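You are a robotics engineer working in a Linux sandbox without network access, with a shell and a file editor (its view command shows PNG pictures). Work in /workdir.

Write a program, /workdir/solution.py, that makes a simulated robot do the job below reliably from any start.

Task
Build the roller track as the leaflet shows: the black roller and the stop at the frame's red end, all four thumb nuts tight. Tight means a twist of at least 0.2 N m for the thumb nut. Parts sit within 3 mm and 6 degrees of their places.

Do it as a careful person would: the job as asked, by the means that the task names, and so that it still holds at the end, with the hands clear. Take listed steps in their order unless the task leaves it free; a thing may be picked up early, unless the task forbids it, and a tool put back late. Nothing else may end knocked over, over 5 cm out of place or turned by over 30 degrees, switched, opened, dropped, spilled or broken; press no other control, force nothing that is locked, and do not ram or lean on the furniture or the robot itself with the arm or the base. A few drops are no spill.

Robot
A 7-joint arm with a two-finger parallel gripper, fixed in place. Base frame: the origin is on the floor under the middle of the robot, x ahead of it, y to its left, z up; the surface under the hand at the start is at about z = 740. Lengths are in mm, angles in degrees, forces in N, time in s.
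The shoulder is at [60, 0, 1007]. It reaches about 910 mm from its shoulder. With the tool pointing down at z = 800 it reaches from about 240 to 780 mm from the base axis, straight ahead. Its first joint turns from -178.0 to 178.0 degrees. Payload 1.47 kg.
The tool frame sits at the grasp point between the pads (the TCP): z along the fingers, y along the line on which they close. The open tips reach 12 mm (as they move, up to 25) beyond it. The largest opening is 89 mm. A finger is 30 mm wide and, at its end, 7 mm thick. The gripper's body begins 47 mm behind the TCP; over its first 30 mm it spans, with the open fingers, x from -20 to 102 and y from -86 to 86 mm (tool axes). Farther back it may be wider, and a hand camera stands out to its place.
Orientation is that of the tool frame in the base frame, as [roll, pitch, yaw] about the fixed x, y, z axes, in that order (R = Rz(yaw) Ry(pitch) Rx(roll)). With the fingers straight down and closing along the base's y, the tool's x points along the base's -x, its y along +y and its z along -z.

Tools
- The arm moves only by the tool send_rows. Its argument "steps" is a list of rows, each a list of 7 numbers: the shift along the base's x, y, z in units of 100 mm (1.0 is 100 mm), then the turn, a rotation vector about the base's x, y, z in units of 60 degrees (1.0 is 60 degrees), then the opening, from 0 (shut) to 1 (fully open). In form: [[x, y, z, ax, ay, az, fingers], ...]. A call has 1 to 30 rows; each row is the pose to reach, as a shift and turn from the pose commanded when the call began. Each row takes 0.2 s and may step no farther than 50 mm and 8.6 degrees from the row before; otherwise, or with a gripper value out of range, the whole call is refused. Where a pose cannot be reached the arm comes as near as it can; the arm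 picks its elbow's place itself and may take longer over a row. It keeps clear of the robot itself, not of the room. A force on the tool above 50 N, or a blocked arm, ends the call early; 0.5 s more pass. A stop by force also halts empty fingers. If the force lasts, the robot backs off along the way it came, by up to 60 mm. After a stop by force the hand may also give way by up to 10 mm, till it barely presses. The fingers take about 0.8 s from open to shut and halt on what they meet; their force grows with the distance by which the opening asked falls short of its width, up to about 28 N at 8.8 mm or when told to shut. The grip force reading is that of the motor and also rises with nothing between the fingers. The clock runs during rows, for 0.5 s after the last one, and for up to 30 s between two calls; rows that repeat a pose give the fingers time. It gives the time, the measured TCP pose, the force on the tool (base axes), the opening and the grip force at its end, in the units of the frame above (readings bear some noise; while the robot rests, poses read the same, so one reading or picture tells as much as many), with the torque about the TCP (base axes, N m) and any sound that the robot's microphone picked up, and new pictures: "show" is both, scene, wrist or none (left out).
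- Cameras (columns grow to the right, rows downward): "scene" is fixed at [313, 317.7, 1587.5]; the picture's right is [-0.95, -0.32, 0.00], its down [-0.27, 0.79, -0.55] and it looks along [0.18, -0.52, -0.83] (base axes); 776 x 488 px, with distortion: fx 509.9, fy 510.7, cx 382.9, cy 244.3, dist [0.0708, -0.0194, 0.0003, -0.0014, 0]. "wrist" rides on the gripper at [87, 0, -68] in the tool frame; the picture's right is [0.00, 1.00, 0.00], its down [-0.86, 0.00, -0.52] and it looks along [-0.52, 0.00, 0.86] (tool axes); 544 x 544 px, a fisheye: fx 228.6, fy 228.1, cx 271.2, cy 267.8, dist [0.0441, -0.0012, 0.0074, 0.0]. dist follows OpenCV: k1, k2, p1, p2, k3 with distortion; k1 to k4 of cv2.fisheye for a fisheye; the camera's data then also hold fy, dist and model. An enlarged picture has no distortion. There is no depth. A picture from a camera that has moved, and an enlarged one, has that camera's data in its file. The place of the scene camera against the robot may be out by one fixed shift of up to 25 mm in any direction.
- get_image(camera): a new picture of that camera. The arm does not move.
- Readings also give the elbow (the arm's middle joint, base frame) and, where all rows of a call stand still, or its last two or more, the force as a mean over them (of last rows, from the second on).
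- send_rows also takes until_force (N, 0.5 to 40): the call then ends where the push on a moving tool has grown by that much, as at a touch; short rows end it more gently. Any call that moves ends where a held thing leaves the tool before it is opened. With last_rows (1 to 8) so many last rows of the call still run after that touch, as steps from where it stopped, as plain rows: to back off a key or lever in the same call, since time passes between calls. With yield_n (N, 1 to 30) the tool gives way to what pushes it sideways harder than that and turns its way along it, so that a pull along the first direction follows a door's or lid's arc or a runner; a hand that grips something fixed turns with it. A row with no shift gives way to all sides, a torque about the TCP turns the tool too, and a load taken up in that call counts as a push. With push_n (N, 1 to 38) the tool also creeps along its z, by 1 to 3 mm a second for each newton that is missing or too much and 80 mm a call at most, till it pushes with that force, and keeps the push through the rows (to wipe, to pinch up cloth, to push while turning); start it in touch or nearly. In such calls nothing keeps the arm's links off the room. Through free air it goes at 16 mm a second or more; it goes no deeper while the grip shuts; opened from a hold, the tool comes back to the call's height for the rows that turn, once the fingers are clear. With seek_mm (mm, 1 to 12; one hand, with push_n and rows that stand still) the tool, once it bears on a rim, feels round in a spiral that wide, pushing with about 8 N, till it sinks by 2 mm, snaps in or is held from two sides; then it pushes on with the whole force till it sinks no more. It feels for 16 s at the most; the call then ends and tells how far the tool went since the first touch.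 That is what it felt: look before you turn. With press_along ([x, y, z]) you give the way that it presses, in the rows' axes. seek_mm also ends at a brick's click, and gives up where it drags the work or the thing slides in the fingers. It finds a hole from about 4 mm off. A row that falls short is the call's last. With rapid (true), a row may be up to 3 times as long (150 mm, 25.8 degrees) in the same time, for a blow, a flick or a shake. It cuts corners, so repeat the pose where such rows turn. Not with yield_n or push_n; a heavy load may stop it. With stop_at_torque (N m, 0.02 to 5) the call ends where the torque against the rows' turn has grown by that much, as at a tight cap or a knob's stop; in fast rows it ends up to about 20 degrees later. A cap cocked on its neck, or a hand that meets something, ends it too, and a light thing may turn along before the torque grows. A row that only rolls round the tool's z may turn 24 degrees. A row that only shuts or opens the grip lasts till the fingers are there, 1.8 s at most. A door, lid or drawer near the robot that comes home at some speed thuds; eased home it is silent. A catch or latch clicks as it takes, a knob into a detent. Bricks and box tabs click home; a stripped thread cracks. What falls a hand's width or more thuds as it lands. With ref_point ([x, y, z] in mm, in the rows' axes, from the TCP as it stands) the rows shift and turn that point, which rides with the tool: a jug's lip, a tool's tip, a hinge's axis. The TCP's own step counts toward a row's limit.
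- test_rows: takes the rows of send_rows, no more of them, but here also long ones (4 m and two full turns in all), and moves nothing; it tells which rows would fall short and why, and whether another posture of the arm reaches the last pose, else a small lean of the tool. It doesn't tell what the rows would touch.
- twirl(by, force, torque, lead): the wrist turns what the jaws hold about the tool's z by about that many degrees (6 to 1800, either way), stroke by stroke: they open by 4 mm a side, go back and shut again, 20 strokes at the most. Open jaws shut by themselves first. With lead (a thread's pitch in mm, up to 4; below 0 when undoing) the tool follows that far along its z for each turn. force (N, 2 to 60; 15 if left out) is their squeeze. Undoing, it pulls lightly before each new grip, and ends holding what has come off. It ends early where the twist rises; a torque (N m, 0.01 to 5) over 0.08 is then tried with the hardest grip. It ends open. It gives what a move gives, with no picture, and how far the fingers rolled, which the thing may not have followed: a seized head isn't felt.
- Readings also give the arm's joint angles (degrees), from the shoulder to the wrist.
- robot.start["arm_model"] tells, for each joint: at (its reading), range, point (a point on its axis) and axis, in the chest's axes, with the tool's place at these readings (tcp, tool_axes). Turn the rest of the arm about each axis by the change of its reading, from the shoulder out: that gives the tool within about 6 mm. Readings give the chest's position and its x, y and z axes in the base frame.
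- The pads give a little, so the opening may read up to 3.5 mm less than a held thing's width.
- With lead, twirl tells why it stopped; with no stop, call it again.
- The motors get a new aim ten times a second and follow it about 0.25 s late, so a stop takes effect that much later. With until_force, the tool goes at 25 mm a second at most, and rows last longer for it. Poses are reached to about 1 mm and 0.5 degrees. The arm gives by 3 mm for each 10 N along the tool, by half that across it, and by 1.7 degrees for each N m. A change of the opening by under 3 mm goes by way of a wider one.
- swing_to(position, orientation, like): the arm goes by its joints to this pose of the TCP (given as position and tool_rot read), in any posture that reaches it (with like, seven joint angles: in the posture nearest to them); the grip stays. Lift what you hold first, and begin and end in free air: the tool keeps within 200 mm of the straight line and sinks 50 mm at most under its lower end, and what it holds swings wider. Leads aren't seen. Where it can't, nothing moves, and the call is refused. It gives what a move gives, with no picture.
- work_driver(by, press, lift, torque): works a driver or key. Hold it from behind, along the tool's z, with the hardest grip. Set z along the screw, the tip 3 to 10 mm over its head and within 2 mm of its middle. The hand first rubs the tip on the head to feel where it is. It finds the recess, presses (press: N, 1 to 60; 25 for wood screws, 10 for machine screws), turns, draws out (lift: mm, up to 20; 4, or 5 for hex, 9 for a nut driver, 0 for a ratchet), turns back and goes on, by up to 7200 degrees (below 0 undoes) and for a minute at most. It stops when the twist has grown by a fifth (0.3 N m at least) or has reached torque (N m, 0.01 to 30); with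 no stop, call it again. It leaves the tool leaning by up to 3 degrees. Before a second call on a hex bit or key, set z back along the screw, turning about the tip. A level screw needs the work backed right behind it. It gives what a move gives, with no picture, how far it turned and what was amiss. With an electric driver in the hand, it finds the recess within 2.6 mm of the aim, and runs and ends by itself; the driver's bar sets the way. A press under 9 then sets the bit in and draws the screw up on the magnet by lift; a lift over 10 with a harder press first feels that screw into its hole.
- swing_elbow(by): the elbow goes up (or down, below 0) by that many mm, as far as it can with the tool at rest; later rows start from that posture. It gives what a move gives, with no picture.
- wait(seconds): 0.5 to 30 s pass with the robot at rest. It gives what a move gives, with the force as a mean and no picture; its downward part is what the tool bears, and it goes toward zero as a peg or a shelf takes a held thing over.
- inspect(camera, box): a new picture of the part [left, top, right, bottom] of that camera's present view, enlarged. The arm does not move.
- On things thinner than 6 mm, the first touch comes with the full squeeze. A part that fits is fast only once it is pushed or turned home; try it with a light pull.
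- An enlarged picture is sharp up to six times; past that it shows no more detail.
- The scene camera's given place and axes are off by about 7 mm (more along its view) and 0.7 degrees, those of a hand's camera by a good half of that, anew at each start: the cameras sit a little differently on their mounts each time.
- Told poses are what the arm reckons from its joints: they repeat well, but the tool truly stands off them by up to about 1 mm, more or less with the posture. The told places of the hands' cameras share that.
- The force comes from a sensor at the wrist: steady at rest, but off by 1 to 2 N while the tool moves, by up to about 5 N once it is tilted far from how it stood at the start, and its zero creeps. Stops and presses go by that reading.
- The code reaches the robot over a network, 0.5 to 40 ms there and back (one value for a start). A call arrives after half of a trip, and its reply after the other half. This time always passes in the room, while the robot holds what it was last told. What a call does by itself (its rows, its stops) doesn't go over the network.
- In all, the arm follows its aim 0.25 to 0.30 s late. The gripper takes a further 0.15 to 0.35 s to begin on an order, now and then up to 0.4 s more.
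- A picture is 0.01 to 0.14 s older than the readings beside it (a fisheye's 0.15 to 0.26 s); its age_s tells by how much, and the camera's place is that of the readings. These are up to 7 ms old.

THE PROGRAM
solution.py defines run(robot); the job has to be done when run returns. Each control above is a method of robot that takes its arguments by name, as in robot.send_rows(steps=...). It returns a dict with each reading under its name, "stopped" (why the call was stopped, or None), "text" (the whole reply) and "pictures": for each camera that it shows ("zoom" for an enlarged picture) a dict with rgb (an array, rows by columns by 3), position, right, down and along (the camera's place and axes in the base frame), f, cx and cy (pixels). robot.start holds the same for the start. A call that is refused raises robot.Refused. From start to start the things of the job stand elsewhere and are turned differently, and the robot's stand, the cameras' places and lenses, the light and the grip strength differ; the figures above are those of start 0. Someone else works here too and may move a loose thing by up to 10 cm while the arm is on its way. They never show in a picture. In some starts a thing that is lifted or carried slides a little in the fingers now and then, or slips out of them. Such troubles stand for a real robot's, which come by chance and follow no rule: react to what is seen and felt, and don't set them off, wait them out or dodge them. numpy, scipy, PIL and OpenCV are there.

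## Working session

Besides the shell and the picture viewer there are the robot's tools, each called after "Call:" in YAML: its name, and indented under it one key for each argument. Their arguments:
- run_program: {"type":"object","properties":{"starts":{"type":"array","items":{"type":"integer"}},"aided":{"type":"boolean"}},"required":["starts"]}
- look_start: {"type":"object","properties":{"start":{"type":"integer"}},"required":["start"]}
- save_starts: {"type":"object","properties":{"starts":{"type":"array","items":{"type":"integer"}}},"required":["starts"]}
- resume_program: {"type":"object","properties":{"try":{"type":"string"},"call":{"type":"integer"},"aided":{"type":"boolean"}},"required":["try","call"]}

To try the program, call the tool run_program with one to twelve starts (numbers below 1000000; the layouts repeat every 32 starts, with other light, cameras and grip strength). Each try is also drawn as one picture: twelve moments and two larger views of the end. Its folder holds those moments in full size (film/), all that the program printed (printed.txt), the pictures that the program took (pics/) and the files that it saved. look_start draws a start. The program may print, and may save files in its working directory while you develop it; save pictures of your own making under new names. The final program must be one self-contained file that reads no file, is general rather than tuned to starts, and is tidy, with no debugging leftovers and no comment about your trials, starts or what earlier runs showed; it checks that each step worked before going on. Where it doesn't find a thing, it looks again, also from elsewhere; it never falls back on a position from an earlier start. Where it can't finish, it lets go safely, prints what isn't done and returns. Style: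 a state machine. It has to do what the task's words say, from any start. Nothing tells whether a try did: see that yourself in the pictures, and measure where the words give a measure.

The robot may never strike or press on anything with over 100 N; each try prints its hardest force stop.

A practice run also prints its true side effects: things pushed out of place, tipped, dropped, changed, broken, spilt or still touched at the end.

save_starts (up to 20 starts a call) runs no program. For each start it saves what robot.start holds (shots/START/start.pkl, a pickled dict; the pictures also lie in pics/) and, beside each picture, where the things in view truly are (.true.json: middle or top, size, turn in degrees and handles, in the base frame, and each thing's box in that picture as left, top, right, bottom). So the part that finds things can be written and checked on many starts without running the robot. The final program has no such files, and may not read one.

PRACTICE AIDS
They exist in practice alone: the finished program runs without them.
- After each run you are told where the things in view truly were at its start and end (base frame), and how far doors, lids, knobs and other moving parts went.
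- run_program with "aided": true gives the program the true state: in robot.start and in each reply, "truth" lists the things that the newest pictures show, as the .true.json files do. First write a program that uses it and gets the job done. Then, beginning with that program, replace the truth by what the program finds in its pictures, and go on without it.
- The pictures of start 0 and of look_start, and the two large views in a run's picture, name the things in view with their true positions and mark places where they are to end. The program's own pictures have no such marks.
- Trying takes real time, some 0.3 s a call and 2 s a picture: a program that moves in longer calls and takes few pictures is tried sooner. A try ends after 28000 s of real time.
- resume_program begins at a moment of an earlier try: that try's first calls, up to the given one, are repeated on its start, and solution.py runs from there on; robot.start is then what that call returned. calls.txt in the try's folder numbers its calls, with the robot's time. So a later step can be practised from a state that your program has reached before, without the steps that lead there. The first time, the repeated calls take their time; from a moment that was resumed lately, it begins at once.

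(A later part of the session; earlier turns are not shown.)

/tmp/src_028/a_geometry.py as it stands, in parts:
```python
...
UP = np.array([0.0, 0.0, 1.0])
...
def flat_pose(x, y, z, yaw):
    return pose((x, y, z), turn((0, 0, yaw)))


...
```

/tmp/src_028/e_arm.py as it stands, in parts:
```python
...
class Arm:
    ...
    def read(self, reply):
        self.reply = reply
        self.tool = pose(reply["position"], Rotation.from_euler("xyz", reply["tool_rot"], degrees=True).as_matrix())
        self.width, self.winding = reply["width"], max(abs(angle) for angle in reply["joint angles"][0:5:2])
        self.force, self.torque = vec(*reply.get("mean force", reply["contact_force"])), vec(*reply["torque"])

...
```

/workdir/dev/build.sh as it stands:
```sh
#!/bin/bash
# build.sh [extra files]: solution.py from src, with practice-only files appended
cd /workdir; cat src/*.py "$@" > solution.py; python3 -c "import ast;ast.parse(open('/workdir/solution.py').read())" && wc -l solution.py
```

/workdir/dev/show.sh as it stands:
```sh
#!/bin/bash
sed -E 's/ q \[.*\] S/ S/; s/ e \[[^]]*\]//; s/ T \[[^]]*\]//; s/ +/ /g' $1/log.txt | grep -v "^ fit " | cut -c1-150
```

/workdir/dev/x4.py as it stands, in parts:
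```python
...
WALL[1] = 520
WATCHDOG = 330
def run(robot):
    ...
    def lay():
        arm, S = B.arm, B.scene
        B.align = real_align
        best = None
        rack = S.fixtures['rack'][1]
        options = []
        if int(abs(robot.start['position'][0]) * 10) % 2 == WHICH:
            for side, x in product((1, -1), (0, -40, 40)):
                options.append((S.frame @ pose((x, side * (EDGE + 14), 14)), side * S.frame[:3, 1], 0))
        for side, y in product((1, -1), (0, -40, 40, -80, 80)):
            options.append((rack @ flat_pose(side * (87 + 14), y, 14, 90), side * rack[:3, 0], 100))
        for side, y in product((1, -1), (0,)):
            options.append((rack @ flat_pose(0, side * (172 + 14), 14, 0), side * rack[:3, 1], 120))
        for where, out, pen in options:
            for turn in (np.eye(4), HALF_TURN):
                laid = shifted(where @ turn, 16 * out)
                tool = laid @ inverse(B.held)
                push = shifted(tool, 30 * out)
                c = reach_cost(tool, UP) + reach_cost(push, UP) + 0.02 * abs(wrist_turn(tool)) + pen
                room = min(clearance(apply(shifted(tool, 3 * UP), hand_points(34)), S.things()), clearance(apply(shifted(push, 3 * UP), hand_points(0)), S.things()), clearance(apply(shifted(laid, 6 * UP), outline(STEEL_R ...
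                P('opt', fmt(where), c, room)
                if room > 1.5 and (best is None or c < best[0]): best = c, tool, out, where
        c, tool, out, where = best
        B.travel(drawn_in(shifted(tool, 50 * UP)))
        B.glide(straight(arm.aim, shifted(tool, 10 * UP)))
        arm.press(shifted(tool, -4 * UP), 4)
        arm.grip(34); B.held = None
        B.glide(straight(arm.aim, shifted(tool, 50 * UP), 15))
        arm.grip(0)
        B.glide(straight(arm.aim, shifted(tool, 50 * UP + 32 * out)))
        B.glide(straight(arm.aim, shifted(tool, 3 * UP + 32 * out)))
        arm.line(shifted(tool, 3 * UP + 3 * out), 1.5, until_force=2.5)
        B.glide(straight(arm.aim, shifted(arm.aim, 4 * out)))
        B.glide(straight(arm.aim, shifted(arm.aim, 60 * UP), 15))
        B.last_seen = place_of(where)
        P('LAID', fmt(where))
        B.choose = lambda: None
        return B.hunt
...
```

Call:
run_program:
  starts: [1,2,3,4]
  aided: true

```text
start 1: the program ran to its end; ended at 332 s after 184 calls; force stops 0; side effects: track rail is still touched; picture: runs/030_start1/film.png
truly, at the start (base frame, mm): track frame middle [494.0, -252.0, 773.0], turned -92.0 degrees; steel roller middle [284.0, 38.0, 763.0], turned 7.0 degrees; steel roller middle [337.0, 45.0, 763.0], turned 7.0 degrees; steel roller middle [442.0, 57.0, 763.0], turned 7.0 degrees; steel roller middle [495.0, 63.0, 763.0], turned 7.0 degrees; steel roller middle [547.0, 69.0, 763.0], turned 7.0 degrees; steel roller middle [600.0, 76.0, 763.0], turned 7.0 degrees; brake roller middle [390.0, 51.0, 763.0], turned 7.0 degrees; end stop middle [550.0, -670.0, 774.0], turned -109.0 degrees; guide rail middle [383.0, -507.0, 750.0], turned -4.0 degrees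; guide rail middle [385.0, -580.0, 750.0], turned 2.0 degrees; thumb nut middle [296.0, -173.0, 755.0], turned 20.0 degrees; thumb nut middle [242.0, -109.0, 755.0], turned -50.0 degrees; thumb nut middle [260.0, -341.0, 755.0], turned 112.0 degrees; thumb nut middle [249.0, -422.0, 755.0], turned -59.0 degrees; roller track leaflet middle [744.0, -284.0, 873.0], turned -95.0 degrees
truly, at the end (base frame, mm): track frame middle [494.0, -252.0, 773.0], turned -92.0 degrees; steel roller middle [498.0, -95.0, 781.0], turned -92.0 degrees; steel roller middle [497.0, -139.0, 781.0], turned -92.0 degrees; steel roller middle [496.0, -182.0, 781.0], turned -92.0 degrees; steel roller middle [495.0, -226.0, 781.0], turned -92.0 degrees; steel roller middle [494.0, -270.0, 781.0], turned -92.0 degrees; steel roller middle [493.0, -314.0, 781.0], turned -92.0 degrees; brake roller middle [492.0, -358.0, 781.0], turned -92.0 degrees; end stop middle [490.0, -403.0, 797.0], turned -91.0 degrees; guide rail middle [531.0, -250.0, 858.0], turned -91.0 degrees; guide rail middle [385.0, -580.0, 750.0], turned 2.0 degrees; thumb nut middle [296.0, -173.0, 755.0], turned 20.0 degrees; thumb nut middle [242.0, -109.0, 755.0], turned -50.0 degrees; thumb nut middle [260.0, -341.0, 755.0], turned 112.0 degrees; thumb nut middle [249.0, -422.0, 755.0], turned -59.0 degrees; roller track leaflet middle [744.0, -284.0, 873.0], turned -95.0 degrees
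 picture = self.robot.get_image(camera="wrist")["pictures"]["wrist"]
              ~~~~~~~~~~~~~~~~~~~~^^^^^^^^^^^^^^^^
  File "solution.py", line 1841, in call
    if s.last and s.last.get('time', 0) - s.start.get('time', 0) > WATCHDOG: raise RuntimeError('watchdog')
                                                                             ^^^^^^^^^^^^^^^^^^^^^^^^^^^^^^
RuntimeError: watchdog

done 8

start 2: the program ran to its end; ended at 137 s after 59 calls; force stops 0; side effects: none; picture: runs/030_start2/film.png
truly, at the start (base frame, mm): track frame middle [498.0, -229.0, 773.0], turned -100.0 degrees; steel roller middle [310.0, 105.0, 763.0], turned 3.0 degrees; steel roller middle [362.0, 108.0, 763.0], turned 3.0 degrees; steel roller middle [468.0, 114.0, 763.0], turned 3.0 degrees; steel roller middle [521.0, 117.0, 763.0], turned 3.0 degrees; steel roller middle [574.0, 120.0, 763.0], turned 3.0 degrees; steel roller middle [627.0, 123.0, 763.0], turned 3.0 degrees; brake roller middle [415.0, 111.0, 763.0], turned 3.0 degrees; end stop middle [556.0, -633.0, 774.0], turned -79.0 degrees; guide rail middle [497.0, -470.0, 750.0], turned 3.0 degrees; guide rail middle [455.0, -536.0, 750.0], turned 0.0 degrees; thumb nut middle [306.0, -184.0, 755.0], turned -146.0 degrees; thumb nut middle [311.0, -366.0, 755.0], turned -48.0 degrees; thumb nut middle [293.0, -294.0, 755.0], turned -165.0 degrees; thumb nut middle [281.0, -433.0, 755.0], turned -87.0 degrees; roller rack middle [468.0, 114.0, 755.0], turned 3.0 degrees
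truly, at the end (base frame, mm): track frame middle [498.0, -229.0, 773.0], turned -100.0 degrees; steel roller middle [526.0, -74.0, 781.0], turned -100.0 degrees; steel roller middle [363.0, 108.0, 763.0], turned 3.0 degrees; steel roller middle [469.0, 114.0, 763.0], turned 3.0 degrees; steel roller middle [522.0, 117.0, 763.0], turned 3.0 degrees; steel roller middle [575.0, 120.0, 763.0], turned 3.0 degrees; steel roller middle [628.0, 123.0, 763.0], turned 3.0 degrees; brake roller middle [416.0, 111.0, 763.0], turned 3.0 degrees; end stop middle [556.0, -633.0, 774.0], turned -79.0 degrees; guide rail middle [497.0, -470.0, 750.0], turned 3.0 degrees; guide rail middle [455.0, -536.0, 750.0], turned 0.0 degrees; thumb nut middle [306.0, -184.0, 755.0], turned -146.0 degrees; thumb nut middle [311.0, -366.0, 755.0], turned -48.0 degrees; thumb nut middle [293.0, -294.0, 755.0], turned -165.0 degrees; thumb nut middle [281.0, -433.0, 755.0], turned -87.0 degrees; roller rack middle [468.0, 114.0, 755.0], turned 3.0 degrees
done 1

start 3: the program ran to its end; ended at 106 s after 53 calls; force stops 0; side effects: none; picture: runs/030_start3/film.png
truly, at the start (base frame, mm): track frame middle [384.0, 507.0, 773.0], turned -179.0 degrees; steel roller middle [23.0, 325.0, 763.0], turned 87.0 degrees; steel roller middle [26.0, 378.0, 763.0], turned 87.0 degrees; steel roller middle [31.0, 484.0, 763.0], turned 87.0 degrees; steel roller middle [34.0, 537.0, 763.0], turned 87.0 degrees; steel roller middle [36.0, 590.0, 763.0], turned 87.0 degrees; steel roller middle [39.0, 643.0, 763.0], turned 87.0 degrees; brake roller middle [28.0, 431.0, 763.0], turned 87.0 degrees; end stop middle [761.0, 528.0, 774.0], turned 7.0 degrees; guide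 rail middle [605.0, 428.0, 750.0], turned 88.0 degrees; guide rail middle [687.0, 487.0, 750.0], turned 90.0 degrees; thumb nut middle [314.0, 306.0, 755.0], turned -173.0 degrees; thumb nut middle [405.0, 329.0, 755.0], turned -36.0 degrees; thumb nut middle [506.0, 354.0, 755.0], turned -174.0 degrees; thumb nut middle [458.0, 338.0, 755.0], turned -91.0 degrees; roller rack middle [31.0, 483.0, 755.0], turned 87.0 degrees
truly, at the end (base frame, mm): track frame middle [384.0, 507.0, 773.0], turned -179.0 degrees; steel roller middle [22.0, 301.0, 754.0], turned 87.0 degrees; steel roller middle [541.0, 511.0, 781.0], turned 1.0 degrees; steel roller middle [36.0, 590.0, 763.0], turned 87.0 degrees; steel roller middle [39.0, 643.0, 763.0], turned 87.0 degrees; end stop middle [761.0, 528.0, 774.0], turned 7.0 degrees; guide rail middle [605.0, 428.0, 750.0], turned 88.0 degrees; guide rail middle [687.0, 487.0, 750.0], turned 90.0 degrees; thumb nut middle [314.0, 306.0, 755.0], turned -173.0 degrees; thumb nut middle [405.0, 329.0, 755.0], turned -36.0 degrees; thumb nut middle [506.0, 354.0, 755.0], turned -174.0 degrees; thumb nut middle [458.0, 338.0, 755.0], turned -91.0 degrees; stop holder middle [761.0, 528.0, 753.0], turned 7.0 degrees; roller track leaflet middle [419.0, 779.0, 873.0], turned 6.0 degrees
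done 1

start 4: the program ran to its end; ended at 110 s after 53 calls; force stops 0; side effects: none; picture: runs/030_start4/film.png
truly, at the start (base frame, mm): track frame middle [542.0, -302.0, 773.0], turned -91.0 degrees; steel roller middle [363.0, 20.0, 763.0], turned -5.0 degrees; steel roller middle [416.0, 15.0, 763.0], turned -5.0 degrees; steel roller middle [521.0, 5.0, 763.0], turned -5.0 degrees; steel roller middle [574.0, 0.0, 763.0], turned -5.0 degrees; steel roller middle [627.0, -5.0, 763.0], turned -5.0 degrees; steel roller middle [680.0, -10.0, 763.0], turned -5.0 degrees; brake roller middle [469.0, 10.0, 763.0], turned -5.0 degrees; end stop middle [482.0, -729.0, 774.0], turned -62.0 degrees; guide rail middle [456.0, -565.0, 750.0], turned 3.0 degrees; guide rail middle [455.0, -635.0, 750.0], turned 1.0 degrees; thumb nut middle [352.0, -200.0, 755.0], turned 146.0 degrees; thumb nut middle [312.0, -280.0, 755.0], turned -20.0 degrees; thumb nut middle [382.0, -336.0, 755.0], turned 102.0 degrees; thumb nut middle [366.0, -454.0, 755.0], turned 63.0 degrees
truly, at the end (base frame, mm): track frame middle [542.0, -302.0, 773.0], turned -91.0 degrees; steel roller middle [545.0, -146.0, 781.0], turned -91.0 degrees; steel roller middle [416.0, 15.0, 763.0], turned -5.0 degrees; steel roller middle [522.0, 5.0, 763.0], turned -5.0 degrees; steel roller middle [574.0, 0.0, 763.0], turned -5.0 degrees; steel roller middle [627.0, -5.0, 763.0], turned -5.0 degrees; steel roller middle [680.0, -10.0, 763.0], turned -5.0 degrees; brake roller middle [469.0, 10.0, 763.0], turned -5.0 degrees; end stop middle [482.0, -729.0, 774.0], turned -62.0 degrees; guide rail middle [456.0, -565.0, 750.0], turned 3.0 degrees; guide rail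 middle [455.0, -635.0, 750.0], turned 1.0 degrees; thumb nut middle [352.0, -200.0, 755.0], turned 146.0 degrees; thumb nut middle [312.0, -280.0, 755.0], turned -20.0 degrees; thumb nut middle [382.0, -336.0, 755.0], turned 102.0 degrees; thumb nut middle [366.0, -454.0, 755.0], turned 63.0 degrees; roller rack middle [521.0, 5.0, 755.0], turned -5.0 degrees
done 1
```

```bash
cd /workdir; for s in 1 2 3 4; do echo "=== $s"; dev/show.sh runs/030_start$s | grep -v "^opt" | awk '/LAID/{p=1} p' | head -48; done
```

```text
=== 1
=== 2
LAID (281.2 103.8 754.0 | 0.00 0.00 93.12)
== hunt | steel roller in slot 1 
 #34 t66.2 n12 [286. 106.6 890.4] [24.9 0.2 -0.1] F [-0.2 -0.1 -0.3] w 0.0 23.0 S216 
 #35 LOOK 8
 parts 0.3s slot0 slot1 slot2 slot3 slot5
 strays 6.5s slot0 slot1 slot2 slot3 slot5
 #36 t76.5 n12 [ 442.5 -207.7 890. ] [12.6 12. 0.1] F [ 0.3 -0.6 0. ] w 0.0 22.9 S342 
 #37 LOOK 9
 parts 0.2s slot0 slot1 slot2 slot3 slot5
 strays 5.8s slot0 slot1 slot2 slot3 slot5 S(519.3 -126.2 813.1 | 0.00 -2.46 171.24)
 #38 t85.8 n11 [ 466.4 -102.5 890.2] [-54.9 10.6 0.3] F [-0. -0.1 -0.2] w 0.0 22.5 S331 
 #39 LOOK 10
 parts 3.0s slot0 slot1 slot2 slot3 slot5
 strays 4.1s slot0 slot1 slot2 slot3 slot5
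 #40 t96.5 n13 [290.2 97.7 889.9] [22.8 -0.2 -0.3] F [-0.3 0. -0.1] w 0.0 22.9 S218 
 #41 LOOK 11
 parts 0.4s slot0 slot1 slot2 slot3 slot5
 strays 6.6s slot0 slot1 slot2 slot3 slot5 S(286.2 104.5 754.0 | -0.00 0.00 92.20)
 #42 t106.2 n8 [259.6 118.3 889.8] [64.9 -0.1 0. ] F [-0.4 -0.2 -0.4] w 0.0 22.4 S203 
 #43 LOOK 12
 parts 3.1s S(285.3 104.2 751.6 | -0.00 1.73 93.14) slot0 slot1 slot2 slot3 slot5
== approach | steel roller in slot 1 
 #44 t113.9 n7 [284.6 106.2 832.9] [93. -1.8 -0. ] F [ 0.1 0.1 -0.4] w 40.0 0.1 S190 
 #45 LOOK 13
 parts 3.2s S(285.5 104.0 752.3 | -0.00 0.84 92.85) slot0 slot1 slot2 slot3 slot5
== take | steel roller in slot 1 
 #46 t119.1 n1 [285.5 104.5 808.9] [93. -0.8 -0. ] F [ 0.2 0.1 -0.5] w 40.0 0.1 S181 
 #47 t121.2 n8 until_for=8 [286. 104.8 773.2] [93. -0.7 -0. ] F [ 0. 0. -0.2] w 40.0 0.0 S175 
 #48 t122.6 n1 [285.6 104.6 772.9] [92.9 -0.7 0.1] F [-0.7 -0.2 0.1] w 27.6 28.0 S175 
 #49 t123.7 n3 [285.6 105.3 803.3] [92.8 -0.8 -0. ] F [ 0.1 -0.1 -1.1] w 27.6 28.2 S180 
== align | steel roller in slot 1 held (0.0 0.0 20.9 | 180.00 0.00 0.00)
 #50 t128.1 n17 [527.4 -74.6 827.3] [-10.2 0.2 0. ] F [ 0.2 -0.5 -1.7] w 27.6 27.6 S402 
 #51 LOOK 14
 held STEEL_ROLLER q0.97 s84 (526.5 -74.4 808.5 | -0.00 -0.03 -10.19) moved (-1.0 0.1 2.1 | 0.00 0.17 0.01) 0.1s
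== insert | steel roller in slot 1 held (1.0 -0.1 18.8 | -180.00 -0.17 -0.01)
 #52 t129.6 n2 [525.5 -74.3 816.2] [-10.2 0.2 0. ] F [-0.1 -0.1 -1.4] w 27.6 28.2 S398 
 #53 t132.2 n13 yield_n=2 until_for=6.5 [526.2 -74.6 800.2] [-10.2 0. -0.1] F [-0.6 0. -0.3] w 27.6 27.7 S398 STOP stopped in row 11: the force on the
== release | steel roller in slot 1 held (1.0 -0.1 18.8 | -180.00 -0.17 -0.01)
 #54 t133.4 n1 [526.3 -74.6 800.1] [-10.2 0. -0.1] F [-0.1 0. 0.3] w 32.8 0.1 S398 
== check | steel roller in slot 1 
 #55 t134.5 n3 [525.9 -74.7 860. ] [-10.2 0.1 -0.1] F [-0.3 0.2 -0.1] w 32.8 0.2 S408 
 #56 t135.9 n2 [ 465.5 -130.2 859.2] [-10.2 0. -0. ] F [-0.7 -0.1 -0. ] w 32.8 0.1 S364 
 #57 LOOK 15
 #58 t137.4 n3 [487.7 -2.1 860.1] [-10. 0. 0.1] F [-0.1 0.4 -0.2] w 32.8 0.0 S366 
 #59 LOOK 16
END 137.4
=== 3
LAID (22.1 297.9 754.0 | 0.00 0.00 177.04)
== hunt | steel roller in slot 1 
 #34 t64.6 n14 [ 28.5 248.2 890.2] [97.5 0.3 0. ] F [0.1 0. 0.2] w 0.0 22.6 S216 
 #35 LOOK 8
 parts 0.3s slot0 slot1 slot2 slot3 slot5
 strays 6.5s slot0 slot1 slot2 slot3 slot5
 #36 t75.0 n13 [364.7 455.3 890. ] [96.9 21.2 -0. ] F [0.4 0. 0.5] w 0.0 22.2 S421 
 #37 LOOK 9
 parts 0.3s slot0 slot1 slot2 slot3 slot4 slot5
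== approach | steel roller in slot 1 
 #38 t79.7 n13 [ 25.3 376.7 835.9] [177.2 0.1 0.4] F [-0. 0.6 -0.3] w 40.0 0.0 S313 
 #39 LOOK 10
 parts 0.4s slot0 slot1 slot2 slot3 slot5
 strays 5.4s slot0 slot1 slot2 slot3 slot5 S(21.9 301.2 754.0 | 0.00 0.00 176.47)
== take | steel roller in slot 1 
 #40 t86.8 n1 [ 26. 377.6 812.5] [177.2 -0.2 0. ] F [0.2 0.2 0. ] w 40.0 0.0 S308 
 #41 t89.0 n8 until_for=8 [ 26.3 377.2 775.4] [177.2 0.2 -0.2] F [0. 0. 0.3] w 40.0 0.1 S302 
 #42 t90.1 n1 [ 26.3 376.9 776.3] [177.2 0.2 -0.2] F [ 0.2 -0.1 0.5] w 27.7 28.6 S302 
 #43 t91.3 n3 [ 26.3 376.6 805.8] [177.2 0.2 -0.2] F [ 0.1 0. -0.9] w 27.7 27.6 S305 
== align | steel roller in slot 1 held (0.0 0.0 12.9 | 180.00 0.00 0.00)
 #44 t95.6 n17 [540.7 509.8 819.7] [91.1 0.3 -0.2] F [ 0.4 0.2 -1.3] w 27.7 27.5 S626 
 #45 LOOK 11
 held STEEL_ROLLER q0.94 s82 (541.2 510.6 806.8 | -0.20 -0.28 91.04) moved (0.7 -0.5 0.0 | 0.00 0.02 -0.06) 0.1s
== insert | steel roller in slot 1 held (-0.7 0.5 12.9 | 180.00 -0.02 0.06)
 #46 t97.2 n2 [541. 509. 810.3] [91.1 -0.1 0.1] F [ 0.3 0.1 -0.9] w 27.7 27.9 S627 
 #47 t100.2 n13 yield_n=2 until_for=6.5 [541.4 509.8 793.9] [91.1 0.1 0. ] F [-0.1 -0.2 0.4] w 27.7 27.7 S626 STOP stopped in row 13: the force on the
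== release | steel roller in slot 1 held (-0.7 0.5 12.9 | 180.00 -0.02 0.06)
 #48 t101.5 n1 [541.5 509.8 793.9] [91.1 0.1 0. ] F [ 0.2 -0.1 0.5] w 32.8 0.0 S626 
== check | steel roller in slot 1 
 #49 t102.8 n3 [541. 509.2 854.2] [91.1 0.2 0. ] F [ 0.2 -0.3 0.5] w 32.8 0.1 S631 
 #50 t104.2 n2 [477.1 458.1 854.4] [91.2 0.1 -0.1] F [-0.2 -0.4 0.3] w 32.8 0.1 S551 
 #51 LOOK 12
 #52 t105.8 n3 [605.2 459.1 853.8] [91.1 0.1 0. ] F [0.3 0.2 0.8] w 32.8 0.0 S643 
 #53 LOOK 13
END 105.8
=== 4
LAID (334.4 22.2 754.0 | 0.00 0.00 84.46)
== hunt | steel roller in slot 1 
 #34 t64.6 n14 [309.2 20.4 889.5] [4.5 0.2 0. ] F [-0.2 0.1 -0.1] w 0.0 22.1 S216 
 #35 LOOK 8
 parts 0.3s slot0 slot1 slot2 slot3 slot5
 strays 6.1s slot0 slot1 slot2 slot3 slot5 S(340.1 21.2 754.0 | 0.00 -0.00 83.86)
 #36 t73.5 n8 [297.1 20.5 890.1] [44.1 0.3 -0. ] F [0. 0.2 0.2] w 0.0 23.4 S207 
 #37 LOOK 9
 parts 3.3s S(340.5 22.1 754.4 | -0.00 -0.54 83.16) slot0 slot1 slot2 slot3 slot5
== approach | steel roller in slot 1 
 #38 t81.0 n9 [334.8 22. 827.3] [83.3 0.6 -3.8] F [ 0.3 0.5 -0.2] w 39.9 0.2 S193 
 #39 LOOK 10
 parts 3.1s slot0 slot1 slot2 slot3 slot5
 strays 6.4s slot0 slot1 slot2 slot3 slot5 S(337.0 22.5 754.0 | 0.00 0.00 84.67)
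== take | steel roller in slot 1 
 #40 t92.4 n1 [337. 23.1 810.9] [84.5 -0. 0.1] F [ 0.4 0.5 -0.2] w 39.9 0.0 S209 
 #41 t94.6 n8 until_for=8 [336.9 22.3 775. ] [84.5 -0. 0.1] F [0. 0.4 0.3] w 39.9 0.0 S203 
 #42 t95.9 n1 [337. 22.3 775.1] [84.5 -0. 0.1] F [0.3 0.4 0.3] w 27.7 27.5 S203 
 #43 t97.0 n3 [337.2 22.5 805. ] [84.5 -0. 0.1] F [ 0.3 0.2 -1.2] w 27.7 27.7 S207 
== align | steel roller in slot 1 held (0.0 0.0 20.9 | 180.00 0.00 0.00)
 #44 t100.8 n14 [ 545.2 -147.8 827.5] [-0.7 0.1 -0.2] F [ 0.6 -0.1 -1.7] w 27.7 27.7 S436 
 #45 LOOK 11
 held STEEL_ROLLER q0.81 s62 (544.6 -147.9 806.6 | -0.20 -0.09 -0.77) moved (-0.6 -0.1 -0.0 | 0.00 0.01 -0.07) 0.1s
== insert | steel roller in slot 1 held (0.6 0.1 20.9 | 180.00 -0.01 0.07)
 #46 t102.3 n2 [ 544.3 -146.1 818. ] [-0.7 -0.2 0.1] F [ 0.2 0.1 -1.2] w 27.7 28.0 S435 
 #47 t105.0 n13 yield_n=2 until_for=6.5 [ 545.1 -146.1 802.3] [-0.7 -0. 0.1] F [ 0.2 -0.3 0.3] w 27.7 27.5 S433 STOP stopped in row 11: the force on t
== release | steel roller in slot 1 held (0.6 0.1 20.9 | 180.00 -0.01 0.07)
 #48 t106.3 n1 [ 545.1 -146.1 802.3] [-0.7 -0.1 0.1] F [-0.3 0.1 0.3] w 33.3 0.0 S433 
== check | steel roller in slot 1 
 #49 t107.4 n3 [ 543.4 -145.7 861.8] [-0.7 -0. 0.1] F [ 0.1 0.2 -0.2] w 33.3 0.0 S441 
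 #50 t108.8 n2 [ 492.9 -209.6 862.1] [-1. -0.1 0.1] F [-0.3 -0.2 0.2] w 33.3 0.0 S418 
 #51 LOOK 12
 #52 t110.3 n3 [495.6 -80.1 862.1] [-0.9 -0.1 0.1] F [ 0. 0.6 -0.1] w 33.3 0.0 S381 
 #53 LOOK 13
END 110.3
```

```bash
cd /workdir; for s in 1 2 3 4; do grep "^opt" runs/030_start$s/log.txt | cut -c1-110 | head -40 | awk 'NR%2==1'; echo; done | head -70; dev/show.sh runs/030_start1 | grep -v "^opt" | sed -n 25,75p
```

```text
opt (429.9 157.1 754.0 | 0.00 0.00 -173.30) 117.05466315241299 -2.842170943040401e-14
opt (469.6 161.8 754.0 | 0.00 0.00 -173.30) inf -1.4210854715202004e-14
opt (390.2 152.5 754.0 | 0.00 0.00 -173.30) 116.16225559377331 -2.842170943040401e-14
opt (509.4 166.5 754.0 | 0.00 0.00 -173.30) inf -1.4210854715202004e-14
opt (350.5 147.8 754.0 | 0.00 0.00 -173.30) 115.07514589770106 -2.842170943040401e-14
opt (453.5 -43.5 754.0 | 0.00 0.00 -173.30) inf -4.416506997938313
opt (493.2 -38.8 754.0 | 0.00 0.00 -173.30) inf -1.4210854715202004e-14
opt (413.7 -48.1 754.0 | 0.00 0.00 -173.30) inf -14.897882860029824
opt (532.9 -34.2 754.0 | 0.00 0.00 -173.30) inf -1.4210854715202004e-14
opt (374.0 -52.8 754.0 | 0.00 0.00 -173.30) 116.65987480651285 -8.631277887249666
opt (257.0 35.1 754.0 | 0.00 0.00 96.70) inf 5.280769230769238
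opt (626.4 78.5 754.0 | 0.00 0.00 96.70) 121.77673122551451 -0.7345153969631237

opt (461.4 214.8 754.0 | 0.00 0.00 -176.88) 113.68874579191291 -2.842170943040401e-14
opt (501.4 216.9 754.0 | 0.00 0.00 -176.88) 114.59423031559683 -2.842170943040401e-14
opt (421.5 212.6 754.0 | 0.00 0.00 -176.88) 112.636681843399 0.0
opt (541.3 219.1 754.0 | 0.00 0.00 -176.88) 115.37968191138866 -2.842170943040401e-14
opt (381.6 210.4 754.0 | 0.00 0.00 -176.88) 111.40446344284534 -2.842170943040401e-14
opt (472.4 13.1 754.0 | 0.00 0.00 -176.88) inf 0.0
opt (512.4 15.2 754.0 | 0.00 0.00 -176.88) inf 1.4210854715202004e-14
opt (432.5 10.9 754.0 | 0.00 0.00 -176.88) inf -9.592430400287583
opt (552.3 17.4 754.0 | 0.00 0.00 -176.88) inf 0.0
opt (392.5 8.7 754.0 | 0.00 0.00 -176.88) inf -1.4210854715202004e-14
opt (281.2 103.8 754.0 | 0.00 0.00 93.12) 134.92177204163337 5.280769230769238
opt (652.7 124.0 754.0 | 0.00 0.00 93.12) 121.63039932882515 -0.7345153969631237

opt (390.2 383.8 754.0 | 0.00 0.00 -178.94) 6.356531089643217 -6.051415786592047
opt (430.2 384.5 754.0 | 0.00 0.00 -178.94) 7.702694544165052 -4.0
opt (350.2 383.1 754.0 | 0.00 0.00 -178.94) 4.8461681579851055 -4.0
opt (385.6 633.7 754.0 | 0.00 0.00 -178.94) inf -16.881953963611977
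opt (425.6 634.5 754.0 | 0.00 0.00 -178.94) inf -13.67775272631593
opt (345.6 633.0 754.0 | 0.00 0.00 -178.94) inf -19.913844799091862
opt (-69.2 488.9 754.0 | 0.00 0.00 -92.96) 116.80010332563322 -1.4210854715202004e-14
opt (-67.1 528.9 754.0 | 0.00 0.00 -92.96) 117.42151403123958 1.4210854715202004e-14
opt (-71.3 449.0 754.0 | 0.00 0.00 -92.96) 116.08188425953284 0.0
opt (-65.1 568.8 754.0 | 0.00 0.00 -92.96) inf 0.0
opt (-73.3 409.0 754.0 | 0.00 0.00 -92.96) 115.24396165366626 -1.4210854715202004e-14
opt (132.5 478.5 754.0 | 0.00 0.00 -92.96) inf 2.842170943040401e-14
opt (134.6 518.4 754.0 | 0.00 0.00 -92.96) inf 0.0
opt (130.5 438.5 754.0 | 0.00 0.00 -92.96) inf 1.4210854715202004e-14
opt (136.6 558.4 754.0 | 0.00 0.00 -92.96) inf 2.842170943040401e-14
opt (128.4 398.6 754.0 | 0.00 0.00 -92.96) inf 2.842170943040401e-14
opt (22.1 297.9 754.0 | 0.00 0.00 177.04) 121.58423735989656 5.280769230769238
opt (41.3 669.4 754.0 | 0.00 0.00 177.04) 135.33555877617272 -0.7345153969630118

opt (666.5 -301.3 754.0 | 0.00 0.00 -91.06) inf -19.94606111181281
opt (667.2 -261.3 754.0 | 0.00 0.00 -91.06) 3.3155156212221115 -19.460533179563072
opt (665.8 -341.3 754.0 | 0.00 0.00 -91.06) inf -19.93255690512467
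opt (416.6 -296.7 754.0 | 0.00 0.00 -91.06) 1.0005144531138184 -4.0
opt (417.3 -256.7 754.0 | 0.00 0.00 -91.06) 1.0828734262382045 -4.0
opt (415.8 -336.7 754.0 | 0.00 0.00 -91.06) 0.9270006672176249 -4.0
opt (529.3 104.8 754.0 | 0.00 0.00 174.46) 116.58229068063828 0.0
opt (569.1 100.9 754.0 | 0.00 0.00 174.46) 117.24806529828162 0.0
opt (489.5 108.7 754.0 | 0.00 0.00 174.46) 115.80761145744898 0.0
opt (608.9 97.1 754.0 | 0.00 0.00 174.46) inf 0.0
opt (449.7 112.5 754.0 | 0.00 0.00 174.46) 114.89700675110257 2.842170943040401e-14
opt (509.8 -96.3 754.0 | 0.00 0.00 174.46) inf 0.0
opt (549.6 -100.1 754.0 | 0.00 0.00 174.46) inf 0.0
opt (470.0 -92.4 754.0 | 0.00 0.00 174.46) inf -13.454883102579004
opt (589.4 -104.0 754.0 | 0.00 0.00 174.46) inf -4.765378212758947
opt (430.2 -88.5 754.0 | 0.00 0.00 174.46) inf -7.12287300132499
opt (334.4 22.2 754.0 | 0.00 0.00 84.46) 125.54812471287104 5.280769230769238
opt (704.7 -13.7 754.0 | 0.00 0.00 84.46) 121.7155988952489 -0.7345153969631237

 #16 LOOK 6
 parts 0.5s slot0 slot1 slot2 slot3 slot5 slot6
 parts 0.4s (550.9 -668.2 747.0 | 0.00 -0.00 160.58)
 parts 3.5s (382.9 -524.0 740.0 | -0.00 -0.00 -4.19) (386.7 -596.3 740.0 | 0.00 -0.00 1.92)
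 parts 0.1s (297.1 -173.4 740.0 | -0.00 -0.00 -0.00) (261.7 -340.8 740.0 | 0.00 0.00 0.00) (243.1 -109.5 740.0 | -0.00 0.00 0.00) (251.3 -421.7 740.0 
== approach | steel roller in slot 1 
 #17 t36.8 n19 [283.9 38.6 836.4] [96.6 -0.1 -0. ] F [ 0.7 0. -1. ] w 40.0 0.0 S169 
 #18 LOOK 7
 parts 0.4s slot0 slot1 slot2 slot3 slot5 slot6
== take | steel roller in slot 1 
 #19 t38.4 n1 [284.2 38.2 811.7] [96.6 -0.1 -0. ] F [ 0.5 0.1 -0.4] w 40.0 0.1 S160 
 #20 t40.5 n8 until_for=8 [284.4 38.1 775.4] [96.6 -0.2 -0. ] F [0.4 0. 0. ] w 40.0 0.1 S152 
 #21 t41.6 n1 [284.3 38. 775.9] [96.6 -0.1 -0. ] F [0.1 0. 0. ] w 27.5 25.9 S152 
 #22 t42.7 n3 [283.2 37.8 806.1] [96.7 -0.1 -0.1] F [ 0.1 -0.5 -1.3] w 27.5 25.6 S157 
 #23 t44.4 n3 [240.9 33.4 817.1] [96.7 -0.1 -0.1] F [ 0.6 -0.1 -2.2] w 27.5 26.4 S122 
 #24 t45.8 n1 [241.2 33. 776.7] [96.7 -0.1 -0.1] F [ 0.6 0.1 -2.6] w 27.5 25.3 S109 
 #25 t47.6 n7 yield_n=2 until_for=4 [241.1 32.9 767. ] [96.7 -0.1 -0.1] F [-0.1 0.1 -0.4] w 27.5 25.4 S108 STOP stopped in row 7: the force on the too
 #26 t48.7 n1 [241. 32.9 767. ] [96.7 -0.1 -0.2] F [-0.5 0.2 0.1] w 33.6 0.0 S107 
 #27 t50.4 n4 [240.8 33. 816.8] [96.7 -0.1 -0.2] F [-0.4 -0.2 0.2] w 33.6 0.0 S121 
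 #28 t51.7 n1 [240.8 33. 816.8] [96.7 -0.1 -0.2] F [-0.2 -0.3 -0.2] w 0.0 21.4 S121 
 #29 t53.3 n1 [211.2 29.3 818.2] [96.7 0.1 0.4] F [-0.8 -1.1 -0.8] w 0.0 21.0 S99 
 #30 t54.0 n2 [211.2 29.3 818.2] [96.7 0.1 0.5] F [-0.4 -0.2 -0.6] w 0.0 20.7 S99 STOP short 
Setback at steel roller in slot 1: the arm fell short.
== recover | steel roller in slot 1 
 #31 t55.3 n1 [210.8 29.6 818.2] [96.7 0.1 0.5] F [-0.4 -0.1 -0.4] w 32.8 0.1 S99 
 #32 t56.8 n3 [210.2 29.9 867.8] [96.7 0. 0.5] F [-0.6 0. -0.2] w 32.8 0.0 S134 
== hunt | steel roller in slot 1 
 #33 t59.5 n9 [276.3 75.1 890. ] [49.8 0.1 -0.3] F [ 0. -0.1 -0.1] w 32.8 0.1 S200 
 #34 LOOK 8
 parts 0.3s slot0 slot1 slot2 slot3 slot5
 strays 5.4s slot0 slot1 slot2 slot3 slot5 S(241.7 33.1 757.4 | -0.00 2.71 97.95)
 #35 t68.9 n13 [283.8 -24.9 889.9] [-29.6 -0.2 0.2] F [-0.5 -0.1 -0.4] w 32.8 0.1 S198 
 #36 LOOK 9
 parts 2.8s S(239.8 32.6 752.4 | -0.00 0.70 97.29) slot0 slot1 slot2 slot3 slot5
== approach | steel roller in slot 1 
 #37 t77.8 n20 [239.4 34.3 825.1] [97.3 -0.6 0. ] F [ 0.4 0. -0.9] w 40.0 0.0 S125 
 #38 LOOK 10
 parts 2.7s S(240.8 32.9 754.3 | -0.00 1.03 97.28) slot0 slot1 slot2 slot3 slot5
== take | steel roller in slot 1 
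 #39 t82.0 n1 [240.6 33.5 803.1] [97.3 -1.3 0.1] F [ 0. 0. -0.8] w 40.0 0.0 S117 
 #40 t84.1 n8 until_for=8 [240.8 33.4 767.4] [97.3 -1. -0.2] F [-0.2 -0.1 -0.5] w 40.0 0.1 S108 
 #41 t85.4 n1 [240.8 33.4 767.4] [97.3 -1. -0.2] F [-0.4 -0. -0.4] w 27.3 26.1 S108 
 #42 t86.5 n3 [240.4 33.5 797.1] [97.3 -1. -0.2] F [-0.1 -0.2 -1.8] w 27.3 25.8 S113 
== align | steel roller in slot 1 held (0.0 0.0 12.9 | 180.00 0.00 0.00)
 #43 t90.7 n16 [499.5 -96.4 819.7] [-1.6 0.3 -0.3] F [ 0.1 0.1 -2. ] w 27.3 25.9 S377 
 #44 LOOK 11
 held STEEL_ROLLER q0.96 s84 (500.1 -96.9 806.8 | -0.30 -0.32 -1.64) moved (0.5 -0.4 0.0 | -0.00 -0.02 -0.04) 0.1s
== insert | steel roller in slot 1 held (-0.5 0.4 12.9 | -180.00 0.02 0.04)
 #45 t92.1 n2 [498. -94.9 810. ] [-1.6 -0.1 0.1] F [-0.1 -0.3 -1.4] w 27.3 25.8 S376 
 #46 t94.8 n13 yield_n=2 until_for=6.5 [498.3 -94.7 794.3] [-1.5 -0.6 -0. ] F [-0.9 0. -0.6] w 27.3 25.7 S377 STOP stopped in row 11: the force on the
== release | steel roller in slot 1 held (-0.5 0.4 12.9 | -180.00 0.02 0.04)
```

```bash
cd /workdir; python3 - <<'EOF'
s=open('dev/x4.py').read()
s=s.replace("16 * out)","27 * out)").replace("3 * UP + 3 * out","3 * UP - 6 * out")
s=s.replace("""        for side, y in product((1, -1), (0,)):
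            options.append((rack @ flat_pose(0, side * (172 + 14), 14, 0), side * rack[:3, 1], 120))
""","")
s=s.replace("        B.align = real_align\n","        B.align = real_align; B.choose = lambda: None\n").replace("WATCHDOG = 330","WATCHDOG = 240").replace("= 520","= 330")
s=s.replace("room > 1.5 and","room > 0.5 and c < np.inf and")
open('dev/x4.py','w').write(s)
EOF
dev/build.sh dev/trace.py dev/x4.py
```

```text
1954 solution.py
```

Call:
run_program:
  starts: [1,2,3,4]
  aided: true

```text
start 1: the program ran to its end; ended at 129 s after 56 calls; force stops 0; side effects: none; picture: runs/031_start1/film.png
truly, at the start (base frame, mm): track frame middle [494.0, -252.0, 773.0], turned -92.0 degrees; steel roller middle [284.0, 38.0, 763.0], turned 7.0 degrees; steel roller middle [337.0, 45.0, 763.0], turned 7.0 degrees; steel roller middle [442.0, 57.0, 763.0], turned 7.0 degrees; steel roller middle [495.0, 63.0, 763.0], turned 7.0 degrees; steel roller middle [547.0, 69.0, 763.0], turned 7.0 degrees; steel roller middle [600.0, 76.0, 763.0], turned 7.0 degrees; brake roller middle [390.0, 51.0, 763.0], turned 7.0 degrees; end stop middle [550.0, -670.0, 774.0], turned -109.0 degrees; guide rail middle [383.0, -507.0, 750.0], turned -4.0 degrees; guide rail middle [385.0, -580.0, 750.0], turned 2.0 degrees; thumb nut middle [296.0, -173.0, 755.0], turned 20.0 degrees; thumb nut middle [242.0, -109.0, 755.0], turned -50.0 degrees; thumb nut middle [260.0, -341.0, 755.0], turned 112.0 degrees; thumb nut middle [249.0, -422.0, 755.0], turned -59.0 degrees; roller track leaflet middle [744.0, -284.0, 873.0], turned -95.0 degrees
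truly, at the end (base frame, mm): track frame middle [494.0, -252.0, 773.0], turned -92.0 degrees; steel roller middle [499.0, -96.0, 781.0], turned -92.0 degrees; steel roller middle [337.0, 45.0, 763.0], turned 7.0 degrees; steel roller middle [442.0, 57.0, 763.0], turned 7.0 degrees; steel roller middle [495.0, 63.0, 763.0], turned 7.0 degrees; steel roller middle [547.0, 69.0, 763.0], turned 7.0 degrees; steel roller middle [600.0, 76.0, 763.0], turned 7.0 degrees; brake roller middle [390.0, 51.0, 763.0], turned 7.0 degrees; end stop middle [550.0, -670.0, 774.0], turned -109.0 degrees; guide rail middle [383.0, -507.0, 750.0], turned -4.0 degrees; guide rail middle [385.0, -580.0, 750.0], turned 2.0 degrees; thumb nut middle [296.0, -173.0, 755.0], turned 20.0 degrees; thumb nut middle [242.0, -109.0, 755.0], turned -50.0 degrees; thumb nut middle [260.0, -341.0, 755.0], turned 112.0 degrees; thumb nut middle [249.0, -422.0, 755.0], turned -59.0 degrees; roller rack middle [441.0, 57.0, 755.0], turned 7.0 degrees
done 1

start 2: the program ran to its end; ended at 242 s after 80 calls; force stops 0; side effects: none; picture: runs/031_start2/film.png
truly, at the start (base frame, mm): track frame middle [498.0, -229.0, 773.0], turned -100.0 degrees; steel roller middle [310.0, 105.0, 763.0], turned 3.0 degrees; steel roller middle [362.0, 108.0, 763.0], turned 3.0 degrees; steel roller middle [468.0, 114.0, 763.0], turned 3.0 degrees; steel roller middle [521.0, 117.0, 763.0], turned 3.0 degrees; steel roller middle [574.0, 120.0, 763.0], turned 3.0 degrees; steel roller middle [627.0, 123.0, 763.0], turned 3.0 degrees; brake roller middle [415.0, 111.0, 763.0], turned 3.0 degrees; end stop middle [556.0, -633.0, 774.0], turned -79.0 degrees; guide rail middle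 [497.0, -470.0, 750.0], turned 3.0 degrees; guide rail middle [455.0, -536.0, 750.0], turned 0.0 degrees; thumb nut middle [306.0, -184.0, 755.0], turned -146.0 degrees; thumb nut middle [311.0, -366.0, 755.0], turned -48.0 degrees; thumb nut middle [293.0, -294.0, 755.0], turned -165.0 degrees; thumb nut middle [281.0, -433.0, 755.0], turned -87.0 degrees; roller rack middle [468.0, 114.0, 755.0], turned 3.0 degrees
truly, at the end (base frame, mm): track frame middle [498.0, -229.0, 773.0], turned -100.0 degrees; steel roller middle [310.0, 105.0, 763.0], turned 3.0 degrees; steel roller middle [363.0, 108.0, 763.0], turned 3.0 degrees; steel roller middle [555.0, 3.0, 754.0], turned -87.0 degrees; steel roller middle [521.0, 118.0, 763.0], turned 3.0 degrees; steel roller middle [574.0, 121.0, 763.0], turned 3.0 degrees; steel roller middle [627.0, 124.0, 763.0], turned 3.0 degrees; brake roller middle [415.0, 111.0, 763.0], turned 3.0 degrees; end stop middle [556.0, -633.0, 774.0], turned -79.0 degrees; guide rail middle [497.0, -470.0, 750.0], turned 3.0 degrees; guide rail middle [455.0, -536.0, 750.0], turned 0.0 degrees; thumb nut middle [306.0, -184.0, 755.0], turned -146.0 degrees; thumb nut middle [311.0, -366.0, 755.0], turned -48.0 degrees; thumb nut middle [293.0, -294.0, 755.0], turned -165.0 degrees; thumb nut middle [281.0, -433.0, 755.0], turned -87.0 degrees; roller rack middle [468.0, 114.0, 755.0], turned 3.0 degrees
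 picture = self.robot.get_image(camera="wrist")["pictures"]["wrist"]
              ~~~~~~~~~~~~~~~~~~~~^^^^^^^^^^^^^^^^
  File "solution.py", line 1841, in call
    if s.last and s.last.get('time', 0) - s.start.get('time', 0) > WATCHDOG: raise RuntimeError('watchdog')
                                                                             ^^^^^^^^^^^^^^^^^^^^^^^^^^^^^^
RuntimeError: watchdog

done 0

start 3: the program ran to its end; ended at 100 s after 51 calls; force stops 0; side effects: none; picture: runs/031_start3/film.png
truly, at the start (base frame, mm): track frame middle [384.0, 507.0, 773.0], turned -179.0 degrees; steel roller middle [23.0, 325.0, 763.0], turned 87.0 degrees; steel roller middle [26.0, 378.0, 763.0], turned 87.0 degrees; steel roller middle [31.0, 484.0, 763.0], turned 87.0 degrees; steel roller middle [34.0, 537.0, 763.0], turned 87.0 degrees; steel roller middle [36.0, 590.0, 763.0], turned 87.0 degrees; steel roller middle [39.0, 643.0, 763.0], turned 87.0 degrees; brake roller middle [28.0, 431.0, 763.0], turned 87.0 degrees; end stop middle [761.0, 528.0, 774.0], turned 7.0 degrees; guide rail middle [605.0, 428.0, 750.0], turned 88.0 degrees; guide rail middle [687.0, 487.0, 750.0], turned 90.0 degrees; thumb nut middle [314.0, 306.0, 755.0], turned -173.0 degrees; thumb nut middle [405.0, 329.0, 755.0], turned -36.0 degrees; thumb nut middle [506.0, 354.0, 755.0], turned -174.0 degrees; thumb nut middle [458.0, 338.0, 755.0], turned -91.0 degrees; roller rack middle [31.0, 483.0, 755.0], turned 87.0 degrees
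truly, at the end (base frame, mm): track frame middle [384.0, 507.0, 773.0], turned -179.0 degrees; steel roller middle [351.0, 380.0, 754.0], turned -89.0 degrees; steel roller middle [541.0, 511.0, 781.0], turned 1.0 degrees; steel roller middle [36.0, 590.0, 763.0], turned 87.0 degrees; steel roller middle [39.0, 643.0, 763.0], turned 87.0 degrees; end stop middle [761.0, 528.0, 774.0], turned 7.0 degrees; guide rail middle [605.0, 428.0, 750.0], turned 88.0 degrees; guide rail middle [687.0, 487.0, 750.0], turned 90.0 degrees; thumb nut middle [314.0, 306.0, 755.0], turned -173.0 degrees; thumb nut middle [405.0, 329.0, 755.0], turned -36.0 degrees; thumb nut middle [506.0, 354.0, 755.0], turned -174.0 degrees; thumb nut middle [458.0, 338.0, 755.0], turned -91.0 degrees; stop holder middle [761.0, 528.0, 753.0], turned 7.0 degrees; roller track leaflet middle [419.0, 779.0, 873.0], turned 6.0 degrees
done 1

start 4: the program ran to its end; ended at 222 s after 77 calls; force stops 0; side effects: none; picture: runs/031_start4/film.png
truly, at the start (base frame, mm): track frame middle [542.0, -302.0, 773.0], turned -91.0 degrees; steel roller middle [363.0, 20.0, 763.0], turned -5.0 degrees; steel roller middle [416.0, 15.0, 763.0], turned -5.0 degrees; steel roller middle [521.0, 5.0, 763.0], turned -5.0 degrees; steel roller middle [574.0, 0.0, 763.0], turned -5.0 degrees; steel roller middle [627.0, -5.0, 763.0], turned -5.0 degrees; steel roller middle [680.0, -10.0, 763.0], turned -5.0 degrees; brake roller middle [469.0, 10.0, 763.0], turned -5.0 degrees; end stop middle [482.0, -729.0, 774.0], turned -62.0 degrees; guide rail middle [456.0, -565.0, 750.0], turned 3.0 degrees; guide rail middle [455.0, -635.0, 750.0], turned 1.0 degrees; thumb nut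 middle [352.0, -200.0, 755.0], turned 146.0 degrees; thumb nut middle [312.0, -280.0, 755.0], turned -20.0 degrees; thumb nut middle [382.0, -336.0, 755.0], turned 102.0 degrees; thumb nut middle [366.0, -454.0, 755.0], turned 63.0 degrees
truly, at the end (base frame, mm): track frame middle [542.0, -302.0, 773.0], turned -91.0 degrees; steel roller middle [612.0, 111.0, 754.0], turned -95.0 degrees; steel roller middle [545.0, -146.0, 781.0], turned -91.0 degrees; steel roller middle [521.0, 5.0, 763.0], turned -5.0 degrees; steel roller middle [574.0, -1.0, 763.0], turned -5.0 degrees; steel roller middle [627.0, -6.0, 763.0], turned -5.0 degrees; steel roller middle [680.0, -11.0, 763.0], turned -5.0 degrees; brake roller middle [469.0, 10.0, 763.0], turned -5.0 degrees; end stop middle [482.0, -729.0, 774.0], turned -62.0 degrees; guide rail middle [456.0, -565.0, 750.0], turned 3.0 degrees; guide rail middle [455.0, -635.0, 750.0], turned 1.0 degrees; thumb nut middle [352.0, -200.0, 755.0], turned 146.0 degrees; thumb nut middle [312.0, -280.0, 755.0], turned -20.0 degrees; thumb nut middle [382.0, -336.0, 755.0], turned 102.0 degrees; thumb nut middle [366.0, -454.0, 755.0], turned 63.0 degrees; roller rack middle [521.0, 5.0, 755.0], turned -5.0 degrees
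done 1
```

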